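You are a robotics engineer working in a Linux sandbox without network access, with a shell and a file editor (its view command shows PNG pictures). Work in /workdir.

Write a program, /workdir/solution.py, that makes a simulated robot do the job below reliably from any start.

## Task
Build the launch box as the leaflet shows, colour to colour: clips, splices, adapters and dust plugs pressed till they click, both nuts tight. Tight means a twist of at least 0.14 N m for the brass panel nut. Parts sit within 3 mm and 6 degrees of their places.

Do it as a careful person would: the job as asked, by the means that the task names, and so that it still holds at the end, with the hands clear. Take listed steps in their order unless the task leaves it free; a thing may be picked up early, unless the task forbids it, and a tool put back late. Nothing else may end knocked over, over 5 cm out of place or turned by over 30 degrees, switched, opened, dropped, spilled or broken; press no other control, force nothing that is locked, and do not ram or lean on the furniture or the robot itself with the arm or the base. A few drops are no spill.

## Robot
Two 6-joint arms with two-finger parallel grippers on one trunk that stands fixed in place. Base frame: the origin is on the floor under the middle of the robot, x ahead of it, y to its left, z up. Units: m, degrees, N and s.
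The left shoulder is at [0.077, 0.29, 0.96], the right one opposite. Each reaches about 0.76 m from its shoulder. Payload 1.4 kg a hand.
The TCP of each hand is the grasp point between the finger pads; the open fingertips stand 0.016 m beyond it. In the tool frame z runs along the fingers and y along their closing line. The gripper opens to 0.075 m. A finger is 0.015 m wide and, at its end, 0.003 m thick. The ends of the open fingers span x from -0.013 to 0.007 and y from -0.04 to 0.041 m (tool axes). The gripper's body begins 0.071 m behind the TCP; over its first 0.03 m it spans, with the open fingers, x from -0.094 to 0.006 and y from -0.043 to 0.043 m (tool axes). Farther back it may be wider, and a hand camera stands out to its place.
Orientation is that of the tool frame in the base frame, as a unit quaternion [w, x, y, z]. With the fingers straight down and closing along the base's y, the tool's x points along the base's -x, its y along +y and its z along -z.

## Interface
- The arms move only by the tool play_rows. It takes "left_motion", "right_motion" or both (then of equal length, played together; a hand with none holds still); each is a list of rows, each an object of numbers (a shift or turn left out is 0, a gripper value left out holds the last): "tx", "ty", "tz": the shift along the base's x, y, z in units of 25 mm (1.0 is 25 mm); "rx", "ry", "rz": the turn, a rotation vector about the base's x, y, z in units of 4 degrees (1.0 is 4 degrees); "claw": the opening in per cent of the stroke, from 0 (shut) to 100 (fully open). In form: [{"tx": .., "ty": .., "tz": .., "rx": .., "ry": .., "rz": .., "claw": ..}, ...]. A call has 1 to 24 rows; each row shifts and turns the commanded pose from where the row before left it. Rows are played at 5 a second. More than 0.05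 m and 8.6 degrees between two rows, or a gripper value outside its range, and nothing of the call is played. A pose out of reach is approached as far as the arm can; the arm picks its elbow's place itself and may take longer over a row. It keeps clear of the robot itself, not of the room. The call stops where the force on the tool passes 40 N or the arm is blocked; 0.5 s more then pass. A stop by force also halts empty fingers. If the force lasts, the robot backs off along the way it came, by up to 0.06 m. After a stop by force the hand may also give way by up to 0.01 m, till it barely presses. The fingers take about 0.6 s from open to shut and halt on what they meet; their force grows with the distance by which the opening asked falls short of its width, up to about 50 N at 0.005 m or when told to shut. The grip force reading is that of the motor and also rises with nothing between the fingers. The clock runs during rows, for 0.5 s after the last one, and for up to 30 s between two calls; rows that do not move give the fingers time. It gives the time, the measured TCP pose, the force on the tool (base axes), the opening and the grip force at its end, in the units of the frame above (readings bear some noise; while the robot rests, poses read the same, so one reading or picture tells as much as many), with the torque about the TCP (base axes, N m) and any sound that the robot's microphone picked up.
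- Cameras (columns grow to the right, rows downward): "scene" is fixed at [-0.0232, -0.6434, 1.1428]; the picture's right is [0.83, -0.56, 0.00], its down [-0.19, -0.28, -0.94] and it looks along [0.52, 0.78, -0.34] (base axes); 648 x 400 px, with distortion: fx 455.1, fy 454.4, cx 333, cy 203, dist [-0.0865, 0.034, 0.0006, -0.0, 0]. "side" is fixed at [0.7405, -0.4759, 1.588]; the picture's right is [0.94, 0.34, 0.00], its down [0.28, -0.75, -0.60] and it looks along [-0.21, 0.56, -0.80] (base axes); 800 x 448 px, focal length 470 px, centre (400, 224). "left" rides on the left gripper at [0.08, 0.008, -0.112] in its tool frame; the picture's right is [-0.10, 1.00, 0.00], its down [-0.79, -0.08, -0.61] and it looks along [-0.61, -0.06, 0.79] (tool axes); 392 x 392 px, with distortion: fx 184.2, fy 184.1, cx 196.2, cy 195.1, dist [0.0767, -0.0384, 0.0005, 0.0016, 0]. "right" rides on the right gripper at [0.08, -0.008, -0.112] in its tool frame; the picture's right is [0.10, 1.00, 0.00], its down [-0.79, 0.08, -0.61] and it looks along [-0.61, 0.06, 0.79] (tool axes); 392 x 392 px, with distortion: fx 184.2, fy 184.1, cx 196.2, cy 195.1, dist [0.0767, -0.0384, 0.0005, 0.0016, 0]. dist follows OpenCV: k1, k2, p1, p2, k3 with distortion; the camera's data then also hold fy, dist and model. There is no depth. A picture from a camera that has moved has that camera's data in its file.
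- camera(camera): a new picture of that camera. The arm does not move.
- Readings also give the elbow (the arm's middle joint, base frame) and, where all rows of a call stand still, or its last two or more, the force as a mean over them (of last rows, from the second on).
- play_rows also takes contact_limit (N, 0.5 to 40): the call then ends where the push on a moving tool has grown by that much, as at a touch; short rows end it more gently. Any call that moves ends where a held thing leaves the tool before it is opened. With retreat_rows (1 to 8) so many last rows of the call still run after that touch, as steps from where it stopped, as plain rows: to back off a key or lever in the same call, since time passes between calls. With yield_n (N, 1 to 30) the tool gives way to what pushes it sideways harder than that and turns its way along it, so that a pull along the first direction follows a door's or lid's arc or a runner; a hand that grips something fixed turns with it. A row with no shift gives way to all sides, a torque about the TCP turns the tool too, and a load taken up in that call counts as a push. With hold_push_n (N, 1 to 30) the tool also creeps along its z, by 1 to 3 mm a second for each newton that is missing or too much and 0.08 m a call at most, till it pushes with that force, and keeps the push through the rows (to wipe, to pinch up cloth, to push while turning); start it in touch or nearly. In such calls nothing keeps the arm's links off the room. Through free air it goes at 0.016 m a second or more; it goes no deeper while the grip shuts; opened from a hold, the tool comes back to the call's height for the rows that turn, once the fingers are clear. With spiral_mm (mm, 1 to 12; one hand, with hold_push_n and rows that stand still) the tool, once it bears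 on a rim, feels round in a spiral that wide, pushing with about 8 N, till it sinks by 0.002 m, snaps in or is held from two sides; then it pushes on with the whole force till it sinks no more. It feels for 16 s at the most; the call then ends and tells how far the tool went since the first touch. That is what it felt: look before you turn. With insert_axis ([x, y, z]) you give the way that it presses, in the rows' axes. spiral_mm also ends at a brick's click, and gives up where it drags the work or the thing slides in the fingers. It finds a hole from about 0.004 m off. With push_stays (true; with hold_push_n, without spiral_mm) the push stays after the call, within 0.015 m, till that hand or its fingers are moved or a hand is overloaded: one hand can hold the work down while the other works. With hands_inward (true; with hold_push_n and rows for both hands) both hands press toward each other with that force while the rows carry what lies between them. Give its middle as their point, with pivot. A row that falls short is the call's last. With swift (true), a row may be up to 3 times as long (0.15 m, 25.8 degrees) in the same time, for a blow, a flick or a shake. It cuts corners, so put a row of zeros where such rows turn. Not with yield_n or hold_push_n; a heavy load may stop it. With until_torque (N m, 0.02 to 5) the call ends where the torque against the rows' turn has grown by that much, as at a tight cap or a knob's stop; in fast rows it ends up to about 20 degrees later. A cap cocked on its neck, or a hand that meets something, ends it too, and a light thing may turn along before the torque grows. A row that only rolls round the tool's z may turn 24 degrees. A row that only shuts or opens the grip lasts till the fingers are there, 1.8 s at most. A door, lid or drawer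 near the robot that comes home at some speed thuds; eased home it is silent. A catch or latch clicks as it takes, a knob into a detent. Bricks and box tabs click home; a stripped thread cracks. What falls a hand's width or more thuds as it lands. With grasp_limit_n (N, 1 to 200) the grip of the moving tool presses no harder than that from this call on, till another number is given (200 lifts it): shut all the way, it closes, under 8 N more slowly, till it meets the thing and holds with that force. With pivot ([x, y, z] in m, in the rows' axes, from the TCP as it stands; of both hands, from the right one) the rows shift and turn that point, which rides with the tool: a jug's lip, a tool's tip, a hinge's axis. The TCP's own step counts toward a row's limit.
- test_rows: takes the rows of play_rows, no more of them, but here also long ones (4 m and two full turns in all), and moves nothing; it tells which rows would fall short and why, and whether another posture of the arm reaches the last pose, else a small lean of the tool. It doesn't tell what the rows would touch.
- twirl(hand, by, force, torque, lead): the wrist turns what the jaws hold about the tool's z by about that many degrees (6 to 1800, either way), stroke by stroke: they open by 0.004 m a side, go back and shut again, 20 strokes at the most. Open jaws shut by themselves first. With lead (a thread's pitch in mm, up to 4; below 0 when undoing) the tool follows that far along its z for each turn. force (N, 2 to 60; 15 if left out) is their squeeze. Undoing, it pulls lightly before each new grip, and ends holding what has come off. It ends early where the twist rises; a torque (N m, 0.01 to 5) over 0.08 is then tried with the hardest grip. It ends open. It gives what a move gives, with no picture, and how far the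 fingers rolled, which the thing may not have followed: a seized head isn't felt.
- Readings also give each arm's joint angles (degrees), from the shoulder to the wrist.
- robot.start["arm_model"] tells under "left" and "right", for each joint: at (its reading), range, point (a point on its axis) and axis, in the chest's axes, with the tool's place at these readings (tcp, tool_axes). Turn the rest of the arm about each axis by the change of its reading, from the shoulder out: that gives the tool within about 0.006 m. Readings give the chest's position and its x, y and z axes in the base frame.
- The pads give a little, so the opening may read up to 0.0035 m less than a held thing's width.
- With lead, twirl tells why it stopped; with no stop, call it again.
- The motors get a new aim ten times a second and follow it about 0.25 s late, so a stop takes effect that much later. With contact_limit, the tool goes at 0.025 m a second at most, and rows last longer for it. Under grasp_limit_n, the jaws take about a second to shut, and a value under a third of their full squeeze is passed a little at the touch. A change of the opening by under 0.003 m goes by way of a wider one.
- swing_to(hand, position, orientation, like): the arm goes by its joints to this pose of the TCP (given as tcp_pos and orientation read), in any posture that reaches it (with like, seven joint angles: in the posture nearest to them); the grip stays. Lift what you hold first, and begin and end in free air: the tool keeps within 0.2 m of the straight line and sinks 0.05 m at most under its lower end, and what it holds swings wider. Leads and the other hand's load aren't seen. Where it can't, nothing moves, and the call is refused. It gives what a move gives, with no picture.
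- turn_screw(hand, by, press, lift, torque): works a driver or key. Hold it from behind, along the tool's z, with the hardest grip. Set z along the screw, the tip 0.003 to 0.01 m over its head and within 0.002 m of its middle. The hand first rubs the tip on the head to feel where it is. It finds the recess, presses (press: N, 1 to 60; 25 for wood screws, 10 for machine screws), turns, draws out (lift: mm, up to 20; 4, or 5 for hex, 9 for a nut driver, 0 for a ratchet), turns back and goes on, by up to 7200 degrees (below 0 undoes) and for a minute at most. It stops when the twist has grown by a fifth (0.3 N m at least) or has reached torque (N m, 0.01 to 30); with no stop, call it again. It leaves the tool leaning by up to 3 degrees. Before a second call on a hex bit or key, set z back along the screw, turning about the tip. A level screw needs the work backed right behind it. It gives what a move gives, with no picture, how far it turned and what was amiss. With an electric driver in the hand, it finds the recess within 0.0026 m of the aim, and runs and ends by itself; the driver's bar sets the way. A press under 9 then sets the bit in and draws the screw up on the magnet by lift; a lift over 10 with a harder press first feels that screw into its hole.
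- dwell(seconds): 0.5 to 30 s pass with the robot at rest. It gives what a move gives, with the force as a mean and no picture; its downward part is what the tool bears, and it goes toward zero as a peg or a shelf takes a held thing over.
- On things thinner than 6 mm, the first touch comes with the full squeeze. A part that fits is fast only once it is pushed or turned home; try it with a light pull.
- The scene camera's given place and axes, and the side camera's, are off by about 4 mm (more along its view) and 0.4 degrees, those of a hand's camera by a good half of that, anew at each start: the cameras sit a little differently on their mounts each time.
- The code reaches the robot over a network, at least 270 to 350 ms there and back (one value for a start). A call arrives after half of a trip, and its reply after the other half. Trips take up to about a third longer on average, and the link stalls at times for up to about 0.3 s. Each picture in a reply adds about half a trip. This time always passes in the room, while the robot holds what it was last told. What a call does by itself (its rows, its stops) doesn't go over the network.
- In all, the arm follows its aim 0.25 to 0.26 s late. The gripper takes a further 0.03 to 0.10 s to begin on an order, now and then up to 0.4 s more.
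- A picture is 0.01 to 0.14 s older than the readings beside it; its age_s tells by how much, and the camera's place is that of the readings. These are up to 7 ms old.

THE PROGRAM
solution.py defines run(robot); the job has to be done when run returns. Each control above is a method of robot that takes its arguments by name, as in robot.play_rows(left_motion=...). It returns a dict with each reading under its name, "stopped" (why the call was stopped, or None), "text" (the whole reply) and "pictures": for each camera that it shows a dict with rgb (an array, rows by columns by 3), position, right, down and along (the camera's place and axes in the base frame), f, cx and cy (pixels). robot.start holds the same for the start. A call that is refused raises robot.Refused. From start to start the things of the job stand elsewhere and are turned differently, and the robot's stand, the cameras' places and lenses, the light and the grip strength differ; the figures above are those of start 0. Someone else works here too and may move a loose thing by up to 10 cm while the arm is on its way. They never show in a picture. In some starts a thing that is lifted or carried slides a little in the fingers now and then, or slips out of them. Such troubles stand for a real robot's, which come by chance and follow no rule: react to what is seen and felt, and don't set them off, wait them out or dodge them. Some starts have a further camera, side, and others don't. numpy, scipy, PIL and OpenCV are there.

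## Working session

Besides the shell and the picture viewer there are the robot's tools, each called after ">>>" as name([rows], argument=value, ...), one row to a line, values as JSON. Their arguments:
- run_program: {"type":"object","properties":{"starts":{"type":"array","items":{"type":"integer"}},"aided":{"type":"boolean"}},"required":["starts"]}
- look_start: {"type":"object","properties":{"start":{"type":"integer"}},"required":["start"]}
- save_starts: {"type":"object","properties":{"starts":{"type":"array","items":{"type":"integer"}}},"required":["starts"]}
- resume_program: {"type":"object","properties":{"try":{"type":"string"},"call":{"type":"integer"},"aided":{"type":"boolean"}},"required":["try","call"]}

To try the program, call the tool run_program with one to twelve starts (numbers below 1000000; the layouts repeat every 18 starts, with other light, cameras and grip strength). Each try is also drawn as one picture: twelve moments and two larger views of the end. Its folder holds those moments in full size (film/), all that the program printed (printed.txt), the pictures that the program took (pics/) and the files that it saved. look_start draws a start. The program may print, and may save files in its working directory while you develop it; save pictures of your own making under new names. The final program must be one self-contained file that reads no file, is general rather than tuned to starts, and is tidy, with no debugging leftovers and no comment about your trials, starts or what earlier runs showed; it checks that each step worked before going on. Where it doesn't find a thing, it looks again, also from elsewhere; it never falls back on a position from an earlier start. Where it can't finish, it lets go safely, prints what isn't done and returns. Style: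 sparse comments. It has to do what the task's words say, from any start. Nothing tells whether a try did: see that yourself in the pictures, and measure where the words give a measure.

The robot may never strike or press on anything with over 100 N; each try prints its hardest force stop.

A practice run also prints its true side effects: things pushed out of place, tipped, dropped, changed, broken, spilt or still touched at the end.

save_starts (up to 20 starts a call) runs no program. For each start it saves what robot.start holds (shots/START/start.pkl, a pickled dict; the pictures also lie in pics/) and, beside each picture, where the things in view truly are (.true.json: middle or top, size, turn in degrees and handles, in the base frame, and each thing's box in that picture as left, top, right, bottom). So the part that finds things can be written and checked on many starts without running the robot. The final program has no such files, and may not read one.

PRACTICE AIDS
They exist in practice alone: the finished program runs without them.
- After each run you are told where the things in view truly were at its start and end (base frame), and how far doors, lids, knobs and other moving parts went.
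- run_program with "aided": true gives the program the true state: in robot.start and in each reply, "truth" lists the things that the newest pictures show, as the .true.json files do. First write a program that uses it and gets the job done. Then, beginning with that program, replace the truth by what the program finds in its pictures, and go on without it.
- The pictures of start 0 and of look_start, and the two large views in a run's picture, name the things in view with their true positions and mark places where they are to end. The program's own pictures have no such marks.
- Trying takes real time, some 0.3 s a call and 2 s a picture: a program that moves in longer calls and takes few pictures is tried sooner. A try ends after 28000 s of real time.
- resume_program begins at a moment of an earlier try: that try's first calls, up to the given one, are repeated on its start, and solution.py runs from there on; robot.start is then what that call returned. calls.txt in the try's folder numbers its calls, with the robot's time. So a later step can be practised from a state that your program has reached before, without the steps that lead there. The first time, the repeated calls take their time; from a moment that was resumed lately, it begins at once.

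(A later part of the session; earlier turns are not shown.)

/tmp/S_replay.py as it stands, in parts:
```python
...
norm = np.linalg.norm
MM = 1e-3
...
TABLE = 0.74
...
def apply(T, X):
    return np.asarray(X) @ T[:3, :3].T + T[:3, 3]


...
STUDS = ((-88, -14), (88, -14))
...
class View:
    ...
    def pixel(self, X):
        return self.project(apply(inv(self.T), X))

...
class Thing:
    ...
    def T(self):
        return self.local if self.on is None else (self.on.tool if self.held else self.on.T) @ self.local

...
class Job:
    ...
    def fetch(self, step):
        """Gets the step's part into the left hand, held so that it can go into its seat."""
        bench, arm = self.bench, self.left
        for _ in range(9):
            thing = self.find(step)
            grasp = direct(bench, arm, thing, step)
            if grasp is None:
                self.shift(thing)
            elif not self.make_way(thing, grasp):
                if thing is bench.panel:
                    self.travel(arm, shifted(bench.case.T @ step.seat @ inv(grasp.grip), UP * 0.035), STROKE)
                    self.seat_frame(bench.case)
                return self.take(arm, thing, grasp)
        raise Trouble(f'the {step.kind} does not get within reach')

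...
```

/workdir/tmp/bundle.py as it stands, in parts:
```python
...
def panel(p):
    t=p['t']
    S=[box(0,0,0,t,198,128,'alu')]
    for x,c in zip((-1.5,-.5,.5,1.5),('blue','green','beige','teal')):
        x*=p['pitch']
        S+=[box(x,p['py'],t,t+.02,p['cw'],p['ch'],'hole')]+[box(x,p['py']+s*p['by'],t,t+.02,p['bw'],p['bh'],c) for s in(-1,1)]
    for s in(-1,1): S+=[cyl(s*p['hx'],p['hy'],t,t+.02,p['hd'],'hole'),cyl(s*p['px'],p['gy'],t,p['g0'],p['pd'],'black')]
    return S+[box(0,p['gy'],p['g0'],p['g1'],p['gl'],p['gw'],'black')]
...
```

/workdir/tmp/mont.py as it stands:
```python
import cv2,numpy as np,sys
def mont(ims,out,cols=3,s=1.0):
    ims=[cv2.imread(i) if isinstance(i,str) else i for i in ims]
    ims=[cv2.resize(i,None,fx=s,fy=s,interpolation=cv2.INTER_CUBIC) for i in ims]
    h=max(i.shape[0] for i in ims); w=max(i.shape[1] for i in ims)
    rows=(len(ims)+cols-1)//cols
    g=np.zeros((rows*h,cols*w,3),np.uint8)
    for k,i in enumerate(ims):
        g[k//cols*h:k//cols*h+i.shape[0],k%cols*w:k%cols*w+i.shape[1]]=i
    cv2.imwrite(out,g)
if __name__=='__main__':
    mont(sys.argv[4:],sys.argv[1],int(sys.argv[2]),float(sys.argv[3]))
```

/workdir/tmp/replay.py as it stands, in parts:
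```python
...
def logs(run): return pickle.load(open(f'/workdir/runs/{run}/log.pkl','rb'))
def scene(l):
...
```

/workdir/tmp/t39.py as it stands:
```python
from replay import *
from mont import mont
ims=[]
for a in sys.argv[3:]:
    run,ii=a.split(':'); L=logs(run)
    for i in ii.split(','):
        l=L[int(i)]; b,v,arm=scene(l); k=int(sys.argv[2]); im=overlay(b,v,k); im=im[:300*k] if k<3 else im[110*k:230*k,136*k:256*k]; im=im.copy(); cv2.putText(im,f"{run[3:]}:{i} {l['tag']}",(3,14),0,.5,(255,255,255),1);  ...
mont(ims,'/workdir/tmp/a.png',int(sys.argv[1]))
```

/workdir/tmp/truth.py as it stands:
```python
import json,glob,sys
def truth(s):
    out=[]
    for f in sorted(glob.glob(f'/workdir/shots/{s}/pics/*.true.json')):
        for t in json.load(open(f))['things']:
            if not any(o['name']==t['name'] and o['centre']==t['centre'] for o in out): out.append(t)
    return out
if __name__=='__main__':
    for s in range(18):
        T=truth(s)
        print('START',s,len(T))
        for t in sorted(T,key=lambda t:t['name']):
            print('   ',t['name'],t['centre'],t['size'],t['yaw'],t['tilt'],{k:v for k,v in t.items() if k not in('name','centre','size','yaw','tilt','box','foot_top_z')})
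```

```bash
cd /workdir; grep -n -E "snap|pop" runs/031_start*/trace.txt | grep -c snap; grep -n -B8 -A8 "pop" runs/031_start*/trace.txt | cut -c1-200 | head -70; grep -h -E "^  !" runs/031_start*/trace.txt | awk '{print $3, $4, $5, $6, $7}' | sort | uniq -c | sort -rn | head -20
```

```text
50
runs/031_start10/trace.txt-56-  579 #443   set_down left 
runs/031_start10/trace.txt-57-  591 #450  inspect splice/7(366,553,0.0 y-137 t0)
runs/031_start10/trace.txt-58-            -> True splice/7(365,553,0.0 y45 t0)
runs/031_start10/trace.txt-59-  598 #454  take left splice/7(365,553,0.0 y45 t0) G(c3.6 p0 o22)
runs/031_start10/trace.txt-60-            -> width 5.4 grip [ 3.42  0.65  0.88 -0.02 -1.41  1.29]
runs/031_start10/trace.txt-61-  617 #469  fit splice 1
runs/031_start10/trace.txt-62-         touch 1 aim [0. 0.] at [0.43 0.51] out [ 0.19 -0.98] rot [ 0.19 -0.45  0.59] sunk 3.8 F [-3.5  0.1  2.5] J6 -97
runs/031_start10/trace.txt-63-  ! 490 swing_to None ['heard: snap']
runs/031_start10/trace.txt:64:  ! 491 swing_to None ['heard: pop']
runs/031_start10/trace.txt-65-  648 #493 do splice 2
runs/031_start10/trace.txt-66-  648 #493  inspect splice/7(426,-61,-1.6 y0 t0)
runs/031_start10/trace.txt-67-            -> True splice/7(428,-62,0.0 y128 t90)
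runs/031_start10/trace.txt-68-  680 #519  shift splice/7(428,-62,0.0 y128 t90)
runs/031_start10/trace.txt-69-  680 #519   take left splice/7(428,-62,0.0 y128 t90) G(c11.5 p43 o57)
runs/031_start10/trace.txt-70-Trying again: the fingers have missed the splice.
runs/031_start10/trace.txt-71-  713 #545 do splice 2
runs/031_start10/trace.txt-72-  713 #545  bring_case 
     91 play_rows stopped in row 24
     46 play_rows stopped in row 18
     44 play_rows stopped in row 19
     44 play_rows stopped in row 17
     40 play_rows None ['heard: snap'] 
     36 play_rows stopped in row 20
     32 play_rows stopped in row 21
     29 play_rows stopped in row 16
     28 play_rows stopped in row 22
     24 play_rows stopped in row 23
     24 play_rows stopped in row 12
     19 play_rows stopped in row 5
     14 play_rows stopped in row 4
     12 swing_to stopped (left hand): the
     12 play_rows stopped in row 6
     12 play_rows stopped in row 10
     11 play_rows stopped in row 8
     10 swing_to None ['heard: snap'] 
     10 play_rows stopped in row 7
      7 play_rows stopped in row 9
```

```bash
cd /workdir; sed -n 484,494p runs/031_start10/calls.txt; grep -h -B1 "snap" runs/031_start*/trace.txt | grep -v "^--" | cut -c1-150 | paste - - | awk '{print}' | sed -e 's/ \+/ /g' | cut -c1-200 | head -60; grep -h "swing_to stopped" runs/031_start*/trace.txt | cut -c1-200
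```

```text
484 634.8 s camera
485 636.1 s swing_to
486 637.1 s swing_to
487 637.4 s camera
488 640.5 s play_rows
489 643.4 s play_rows
490 644.6 s swing_to
491 645.7 s swing_to
492 646.9 s play_rows
493 648.5 s play_rows
494 654.2 s play_rows
 touch 1 aim [0. 0.] at [-0.38 -0.62] out [-0.16 -0.99] rot [ 1.09 -0.13 -0.59] sunk 1.0 F [0.2 0.1 2.9] J6 -72	 ! 510 play_rows None ['heard: snap']
 touch 1 aim [0. 0.] at [1.08 0.08] out [-0.47 0.88] rot [-0.43 -0.39 5.59] sunk 3.9 F [-0.2 0.5 1. ] J6 61	 ! 554 play_rows None ['heard: snap']
 touch 1 aim [0. 0.] at [-1.57 0.13] out [ 0.1 -0.99] rot [ 0.05 0.38 -1.11] sunk 0.8 F [-4.6 -0.3 5.5] J6 -85	 ! 606 play_rows None ['heard: snap']
 888 #674 fit splice 2	 ! 686 swing_to None ['heard: snap']
 touch 2 aim [0. 0.] at [-2.77 -0.71] out [-0.18 0.98] rot [ 0.86 1.14 10.16] sunk 0.3 F [-6.4 -0.4 5.3] J6 70	 ! 603 play_rows None ['heard: snap']
 touch 1 aim [0. 0.] at [-0.29 0.3 ] out [-0.11 -0.99] rot [ 0.21 -0.47 -0.8 ] sunk 5.8 F [ 0.8 -0.7 2.3] J6 -79	 ! 705 play_rows None ['heard: snap']
 touch 1 aim [0. 0.] at [-0.91 -0.47] out [0.11 0.99] rot [ 0.24 -0.19 -0.53] sunk 5.0 F [-2.2 -1.4 1.7] J6 89	 ! 787 play_rows None ['heard: snap']
 touch 1 aim [0. 0.] at [-0.21 -0.11] out [-0.31 -0.95] rot [-0.73 -0.77 -0.38] sunk 5.3 F [-2.9 -2.1 3.2] J6 -68	 ! 904 play_rows None ['heard: snap']
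 touch 1 aim [0. 0.] at [0.39 0.29] out [-0.24 -0.97] rot [0.4 0.45 0.56] sunk 6.2 F [-0.8 -0.9 1.9] J6 -73	 ! 320 play_rows None ['heard: snap']
 touch 2 aim [0. 0.] at [-0.5 -0.45] out [-0.21 0.98] rot [0.23 0.41 1.92] sunk 5.6 F [-4.6 1.5 1.4] J6 70	 ! 400 play_rows None ['heard: snap']
 touch 1 aim [0. 0.] at [0.43 0.51] out [ 0.19 -0.98] rot [ 0.19 -0.45 0.59] sunk 3.8 F [-3.5 0.1 2.5] J6 -97	 ! 490 swing_to None ['heard: snap']
 touch 1 aim [0. 0.] at [1.09 1.32] out [0.04 1. ] rot [ 0.64 0.01 -2.31] sunk -0.9 F [-1.2 -1.6 5. ] J6 83	 ! 476 play_rows None ['heard: snap']
 touch 1 aim [0. 0.] at [0.13 0.67] out [ 0.02 -1. ] rot [ 0.94 -0.15 2.1 ] sunk 7.0 F [-1.1 0. 1.8] J6 -85	 ! 576 play_rows None ['heard: snap']
 touch 1 aim [0. 0.] at [ 2.29 -0.1 ] out [-0.07 1. ] rot [-0.01 0.64 0.05] sunk 0.5 F [-4.5 0.7 3.8] J6 78	 ! 694 swing_to None ['heard: snap']
 touch 1 aim [0. 0.] at [-1.45 0.01] out [-0.27 -0.96] rot [-0.05 0.06 0.95] sunk -0.1 F [-2.6 -0.9 2.8] J6 -69	 ! 428 play_rows None ['heard: snap']
 touch 2 aim [0. 0.] at [ 0.15 -0.38] out [-0.39 0.92] rot [-0.63 -1.89 -0.37] sunk 5.7 F [-0.2 1.1 1.9] J6 62	 ! 544 play_rows None ['heard: snap']
 touch 1 aim [0. 0.] at [ 0.63 -1.21] out [-0.18 -0.98] rot [ 0.21 -0.07 -0.63] sunk 3.5 F [0. 1.3 3.5] J6 -73	 ! 644 play_rows None ['heard: snap']
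 touch 1 aim [0. 0.] at [ 0.2 -0.17] out [0.01 1. ] rot [0.12 0.6 0.11] sunk 3.6 F [-1.6 0.5 4. ] J6 83	 ! 720 play_rows None ['heard: snap']
 touch 1 aim [0. 0.] at [ 1.56 -1.29] out [0.01 1. ] rot [-0.37 1.47 -0.89] sunk 7.2 F [-1.3 -0.8 1.4] J6 80	 ! 403 play_rows None ['heard: snap']
 touch 1 aim [0. 0.] at [-0.29 1.5 ] out [-0.15 -0.99] rot [-0.29 0.01 0.57] sunk 7.0 F [ 0.3 -0.1 1.3] J6 -77	 ! 504 play_rows None ['heard: snap']
 772 #596 fit splice 1	 ! 615 swing_to None ['heard: snap']
 touch 3 aim [-0.24 0.26] at [-0.83 0.81] out [-0.36 -0.93] rot [-0.35 -0.37 -0.29] sunk 3.2 F [-0.2 -1. 1.4] J6 -65	 ! 757 play_rows None ['heard: snap']
 touch 1 aim [0. 0.] at [ 0.25 -0.46] out [0.14 0.99] rot [ 0.26 -0.07 -0.56] sunk 3.6 F [-3.5 -0.5 1.5] J6 89	 ! 2649 play_rows None ['heard: snap']
 touch 1 aim [0. 0.] at [ 0.56 -0.75] out [0.22 0.98] rot [ 0.38 -0.14 -0.38] sunk 5.9 F [-1.3 0. 0.9] J6 94	 ! 2763 play_rows None ['heard: snap']
 touch 1 aim [0. 0.] at [0.01 0.07] out [-0.36 -0.93] rot [-0.04 -0.19 0.02] sunk 5.0 F [-0.6 -0.2 1.9] J6 -66	 ! 2884 play_rows None ['heard: snap']
 touch 1 aim [0. 0.] at [-1.02 0.04] out [-0.38 -0.92] rot [-0.21 -0.43 -0.95] sunk 10.0 F [-3.8 -4.1 1.6] J6 -64	 ! 2981 play_rows None ['heard: snap']
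 touch 1 aim [0. 0.] at [ 0.32 -0.1 ] out [0.21 0.98] rot [ 0.39 -0.17 -0.7 ] sunk 5.8 F [-1.3 0.1 1.3] J6 93	 ! 3053 play_rows None ['heard: snap']
 touch 1 aim [0. 0.] at [0.14 0.56] out [-0.24 -0.97] rot [ 1.01 -0.27 -0.82] sunk 6.1 F [-7.1 0.1 1.5] J6 -71	 ! 343 play_rows None ['heard: snap']
 touch 1 aim [0. 0.] at [ 1.03 -0.02] out [-0.36 0.93] rot [-0. 0.78 2.83] sunk 5.4 F [-3.3 0.7 1.2] J6 63	 ! 390 play_rows None ['heard: snap']
 touch 1 aim [0. 0.] at [0.41 0.12] out [-0.2 -0.98] rot [ 0.39 -0.33 0.35] sunk 3.8 F [-1.5 1. 2.7] J6 -72	 ! 455 play_rows None ['heard: snap']
 737 #546 fit splice 2	 ! 567 swing_to None ['heard: snap']
 touch 1 aim [0. 0.] at [0.46 0.01] out [-0.38 -0.92] rot [ 0.03 -0.65 0.76] sunk 4.2 F [0.3 0.8 1.9] J6 -64	 ! 429 play_rows None ['heard: snap']
 touch 1 aim [0. 0.] at [0.68 0.25] out [-0.33 0.95] rot [0.54 0.32 0.69] sunk 7.2 F [-1.1 -0.1 1.2] J6 63	 ! 498 play_rows None ['heard: snap']
 touch 1 aim [0. 0.] at [ 0.13 -0.07] out [-0.19 -0.98] rot [-0.29 0.62 -0.45] sunk 4.7 F [0.4 1. 2.7] J6 -75	 ! 568 play_rows None ['heard: snap']
 830 #627 fit splice 2	 ! 639 swing_to None ['heard: snap']
 touch 3 aim [0. 0.] at [3.63 0.83] out [-0.02 -1. ] rot [-0.5 0.85 0.7 ] sunk 0.0 F [-2.6 -3.1 2.8] J6 -83	 ! 587 play_rows None ['heard: snap']
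 touch 1 aim [0. 0.] at [1.11 0.12] out [-0.13 0.99] rot [-0.98 -0.42 0.36] sunk 3.5 F [-4. -2.6 1.8] J6 77	 ! 635 play_rows None ['heard: snap']
 875 #706 fit splice 1	 ! 734 swing_to None ['heard: snap']
 963 #782 fit splice 2	 ! 795 swing_to None ['heard: snap']
 touch 1 aim [0. 0.] at [ 0.22 -0.61] out [-0.02 1. ] rot [-0.43 0.24 -4.67] sunk 7.1 F [-0.1 0.5 1.7] J6 83	 ! 392 play_rows None ['heard: snap']
 touch 2 aim [0. 0.] at [0.9 0.46] out [ 0.01 -1. ] rot [0.64 0.34 1.41] sunk 5.3 F [-1.4 -0.9 0.8] J6 -82	 ! 495 play_rows None ['heard: snap']
 touch 1 aim [0. 0.] at [-2.27 -0.2 ] out [0.14 0.99] rot [0.07 0.54 0.18] sunk 1.3 F [-7. -0.1 3.8] J6 94	 ! 572 play_rows None ['heard: snap']
 touch 1 aim [0. 0.] at [-0.42 0.41] out [-0.06 -1. ] rot [-0.07 0.93 0.18] sunk 6.6 F [0.2 0.6 1. ] J6 -77	 ! 450 play_rows None ['heard: snap']
 touch 1 aim [0. 0.] at [-0.18 0.37] out [-0.46 0.89] rot [ 0.17 -0.52 1.13] sunk 3.1 F [ 1.8 -0.6 1.4] J6 62	 ! 585 play_rows None ['heard: snap']
 touch 2 aim [0.26 0.24] at [-0.96 0.45] out [ 0.25 -0.97] rot [ 0.96 -0.29 -0.22] sunk 3.0 F [-4.7 -1. 3.9] J6 -93	 ! 691 play_rows None ['heard: snap']
 touch 1 aim [0. 0.] at [0.22 0.12] out [-0.46 0.89] rot [-0.07 -0.58 0.85] sunk 4.8 F [-3.5 2.6 3.3] J6 61	 ! 782 play_rows None ['heard: snap']
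 touch 1 aim [0. 0.] at [0.41 0.62] out [-0.3 -0.95] rot [ 0.36 0.68 -0.4 ] sunk 8.1 F [-1.8 0. 2. ] J6 -65	 ! 562 play_rows None ['heard: snap']
 touch 1 aim [0. 0.] at [-0.68 -0.72] out [-0.32 0.95] rot [-0.68 -0.29 0.42] sunk 5.8 F [-2. -0.3 1.8] J6 68	 ! 669 play_rows None ['heard: snap']
 872 #693 fit splice 1	 ! 702 swing_to None ['heard: snap']
 986 #785 fit splice 2	 ! 800 swing_to None ['heard: snap']
  ! 781 swing_to stopped (right hand): the force on the tool passed its limit at 42 N (the readings are from after the stop); the commanded pose is now the measured one []
  ! 790 swing_to stopped (right hand): the force on the tool passed its limit at 40 N (the readings are from after the stop); the commanded pose is now the measured one []
  ! 2474 swing_to stopped (left hand): the held thing left the tool; the commanded pose is now the measured one []
  ! 1697 swing_to stopped (left hand): the held thing left the tool; the commanded pose is now the measured one []
  ! 2029 swing_to stopped (left hand): the held thing left the tool; the commanded pose is now the measured one []
  ! 2152 swing_to stopped (left hand): the held thing left the tool; the commanded pose is now the measured one []
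  ! 776 swing_to stopped (left hand): the force on the tool passed its limit at 44 N (the readings are from after the stop); the commanded pose is now the measured one []
  ! 859 swing_to stopped (left hand): the force on the tool passed its limit at 44 N (the readings are from after the stop); the commanded pose is now the measured one []
  ! 1844 swing_to stopped (left hand): the held thing left the tool; the commanded pose is now the measured one []
  ! 1790 swing_to stopped (left hand): the held thing left the tool; the commanded pose is now the measured one []
  ! 1835 swing_to stopped (left hand): the held thing left the tool; the commanded pose is now the measured one []
  ! 2125 swing_to stopped (left hand): the held thing left the tool; the commanded pose is now the measured one []
  ! 2235 swing_to stopped (left hand): the held thing left the tool; the commanded pose is now the measured one []
  ! 2412 swing_to stopped (left hand): the held thing left the tool; the commanded pose is now the measured one []
```

```bash
cd /workdir/tmp; export OMP_NUM_THREADS=1; grep -n -A34 "fit panel" ../runs/031_start10/trace.txt | cut -c1-170 | head -50; python3 t39.py 3 1 031_start10:158,159,160,161,162,163
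```

```text
126: 1156 #894  fit panel
127-         touch 1 aim [0. 0.] at [ 1.26 -1.7 ] out [-0.24  0.97] rot [ 0.04  0.01 -0.  ] sunk 0.5 F [-4.3  0.5  4.8] J6 74
128-         touch 2 aim [0. 0.] at [ 0.33 -0.14] out [-0.24  0.97] rot [-0.09  0.09 -0.03] sunk 0.5 F [-5.3 -0.2  3.3] J6 74
129-         touch 3 aim [-0.47  0.25] at [-2.18 -0.11] out [-0.24  0.97] rot [-0.28  0.01 -0.14] sunk 1.0 F [-5.5  1.5  4.3] J6 73
130-         touch 4 aim [-0.23  0.5 ] at [-2.28 -0.9 ] out [-0.24  0.97] rot [-0.59  0.06 -0.44] sunk 0.5 F [-5.8  2.5  4.3] J6 74
131-         touch 5 aim [-0.23  0.5 ] at [-0.12 -0.89] out [-0.24  0.97] rot [-0.84  0.04 -0.04] sunk 0.7 F [-4.7  1.   4. ] J6 74
132-         touch 6 aim [0.   0.75] at [0.14 0.7 ] out [-0.24  0.97] rot [-0.62  0.01  0.13] sunk 0.7 F [-4.5  0.1  4.9] J6 74
133-         touch 7 aim [0.94 0.51] at [3.77 1.16] out [-0.24  0.97] rot [0.15 2.45 0.44] sunk 3.8 F [-6.1 -0.3  3. ] J6 73
134-         touch 8 aim [-0.23  0.25] at [-0.79 -0.09] out [-0.24  0.96] rot [-0.52  0.07  0.23] sunk 0.2 F [-8.  -0.2  3.9] J6 74
135-         touch 9 aim [-0.23  0.5 ] at [-2.07  0.22] out [-0.24  0.96] rot [-0.5   0.1  -0.03] sunk 0.8 F [-5.3  0.7  4.5] J6 74
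136-         touch 10 aim [-0.23  0.5 ] at [0.48 0.23] out [-0.24  0.96] rot [-1.22  0.13  0.4 ] sunk 0.7 F [-4.8 -0.4  3.1] J6 74
137-         touch 11 aim [-0.45  1.25] at [-0.46  1.43] out [-0.23  0.97] rot [-0.94  0.09 -0.27] sunk 0.7 F [-4.6  0.1  5. ] J6 75
138-         touch 12 aim [ 0.  -1.5] at [ 0.79 -1.48] out [-0.24  0.97] rot [-1.85  0.04 -0.04] sunk 0.9 F [-5.   0.4  4.2] J6 75
139-         touch 13 aim [-0.23  0.75] at [-0.23  1.35] out [-0.24  0.96] rot [-0.92  0.08  0.18] sunk 0.6 F [-4.5 -0.1  4.5] J6 74
140-         touch 14 aim [-0.    0.25] at [0.34 1.35] out [-0.24  0.97] rot [-1.01  0.02  0.2 ] sunk 0.7 F [-5.7 -0.6  4. ] J6 74
141-Trying again: the panel does not go in.
142- 1367 #1109 set_down left 
143- 1388 #1120 do panel
144- 1388 #1120  bring_case 
145- 1388 #1120   locate case/None(469,210,0.0 y-86 t0)
146- 1394 #1126  locate panel/None(473,523,0.0 y48 t0)
147- 1405 #1130  take left panel/None(472,524,0.0 y48 t0) G(c2.5 p10 o29)
148-            -> width 13.5 grip [ 0.33  0.04  0.19 -0.09 -0.38  0.07]
149: 1418 #1140  fit panel
150-         touch 1 aim [0. 0.] at [0.18 0.08] out [-0.26  0.96] rot [0.04 0.13 0.36] sunk 0.3 F [-4.4  3.2  4.1] J6 70
151-         touch 2 aim [-0.49 -0.25] at [-0.5   0.18] out [-0.26  0.96] rot [-0.16  0.07  0.15] sunk 0.1 F [-6.   1.7  5.1] J6 70
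152-         touch 3 aim [ 0. -1.] at [ 0.28 -2.86] out [-0.26  0.96] rot [-1.21  0.04 -0.08] sunk 0.5 F [-5.5  0.6  3.1] J6 70
153-         touch 4 aim [0.25 1.  ] at [-0.71  0.81] out [-0.25  0.97] rot [-0.71  0.03 -0.23] sunk 0.6 F [-5.4  1.7  4.5] J6 70
154-         touch 5 aim [0.74 0.75] at [-0.17  1.76] out [-0.25  0.97] rot [-0.75  0.08 -0.21] sunk 0.2 F [-7.2  1.4  2.6] J6 70
155-         touch 6 aim [0.74 0.5 ] at [-0.66 -1.18] out [-0.26  0.97] rot [-1.71  0.03 -0.28] sunk 0.3 F [-5.5  1.3  4.4] J6 70
156-         touch 7 aim [0.74 0.5 ] at [-0.17  0.17] out [-0.26  0.96] rot [-1.41  0.08 -0.11] sunk 0.8 F [-2.5  1.1  3.8] J6 70
157-         touch 8 aim [0.98 0.5 ] at [0.18 1.3 ] out [-0.26  0.96] rot [-0.96  0.13 -0.09] sunk 0.5 F [-5.5  1.8  4.4] J6 70
158-         touch 9 aim [1.23 0.01] at [-0.14  1.47] out [-0.26  0.96] rot [-1.01  0.15 -0.02] sunk 0.5 F [-5.9  2.1  4.7] J6 70
159-         touch 10 aim [ 0.99 -0.  ] at [-1.13  0.6 ] out [-0.26  0.96] rot [-1.11  0.11 -0.31] sunk 0.2 F [-4.8  2.3  3.7] J6 70
160-         touch 11 aim [ 0.99 -0.  ] at [-1.87  0.12] out [-0.26  0.96] rot [-0.92  0.07 -0.33] sunk 0.9 F [-4.2  1.1  4. ] J6 70
161-         touch 12 aim [ 0.99 -0.  ] at [-1.3   1.54] out [-0.26  0.96] rot [-0.84  0.09 -0.28] sunk 0.2 F [-5.8  1.8  2.9] J6 70
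162-         touch 13 aim [0.99 0.  ] at [ 1.04 -2.48] out [-0.26  0.96] rot [-1.83  0.02 -0.04] sunk 0.3 F [-6.5  1.6  3.9] J6 70
163-         touch 14 aim [ 0.99 -0.  ] at [3.7  0.13] out [-0.25  0.97] rot [-0.84 -0.   -0.21] sunk 7.8 F [-2.9  0.4  1.6] J6 70
164- 1593 #1317 do nut 1
165- 1593 #1317  inspect nut/3(350,276,2.4 y0 t0)
166-            -> True nut/3(351,276,0.0 y-5 t0)
167- 1610 #1332  shift nut/3(351,276,0.0 y-5 t0)
168- 1610 #1332   take left nut/3(351,276,0.0 y-5 t0) G(c0.4 p0 o37)
169-             -> width 20.4 grip [ 0.3   0.35  1.11 -0.25  0.08  0.75]
170- 1634 #1352   set_down left 
171- 1649 #1362  inspect nut/3(353,553,0.0 y63 t0)
172-            -> True nut/3(354,553,0.0 y3 t0)
173- 1655 #1368  take left nut/3(354,553,0.0 y3 t0) G(c0.2 p0 o37)
174-            -> width 20.7 grip [ 1.07 -0.27  0.11  0.04 -0.81 -0.43]
175- 1670 #1381  fit nut 1
```

View /workdir/tmp/a.png

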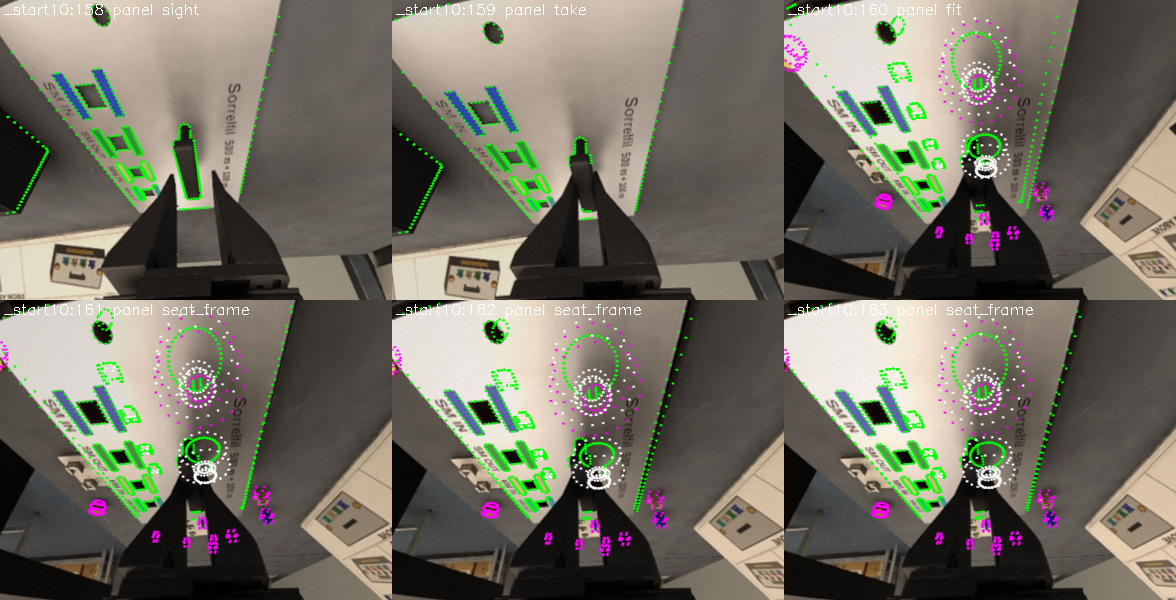

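```bash
cd /workdir/tmp; export OMP_NUM_THREADS=1; cat > t61.py <<'P'
from replay import *
from mont import mont
ims=[]
for run in sorted(glob.glob('/workdir/runs/031_start*')):
    run=run.split('/')[-1]; L=logs(run)
    ii=[i for i,l in enumerate(L) if l['tag'].startswith('panel') and l['tag'].split()[-1] in('seat_frame','fit') and any(k=='panel' and on=='held' for k,h,T,on in l['things'])]
    if not ii: continue
    ii=ii[:4]+ii[-2:] if run.endswith('10') else ii[:3]
    for i in ii:
        l=L[i]; b,v,arm=scene(l)
        M=[M for k,M,s in l.get('spot',[]) if k=='panel']; P=v.T@M[-1] if M else b.panel.T
        H=[apply(P,np.array([x,y,2])*MM) for x,y in STUDS]; c=min(H,key=lambda c:norm(c-v.T[:3,3])); h=22;k=4
        u=np.clip(v.pixel(c),h,392-h).astype(int)
        im=cv2.resize(np.uint8(255*(v.rgb[u[1]-h:u[1]+h,u[0]-h:u[0]+h]/255)**.6),None,fx=k,fy=k,interpolation=cv2.INTER_CUBIC)[...,::-1].copy()
        cv2.putText(im,f"{run[9:]}:{i} z{(P[2,3]-TABLE)*1e3:.0f}",(3,14),0,.5,(0,0,255),1); ims.append(im)
mont(ims,'/workdir/tmp/a.png',9)
P
python3 t61.py
```

```text
(no output)
```

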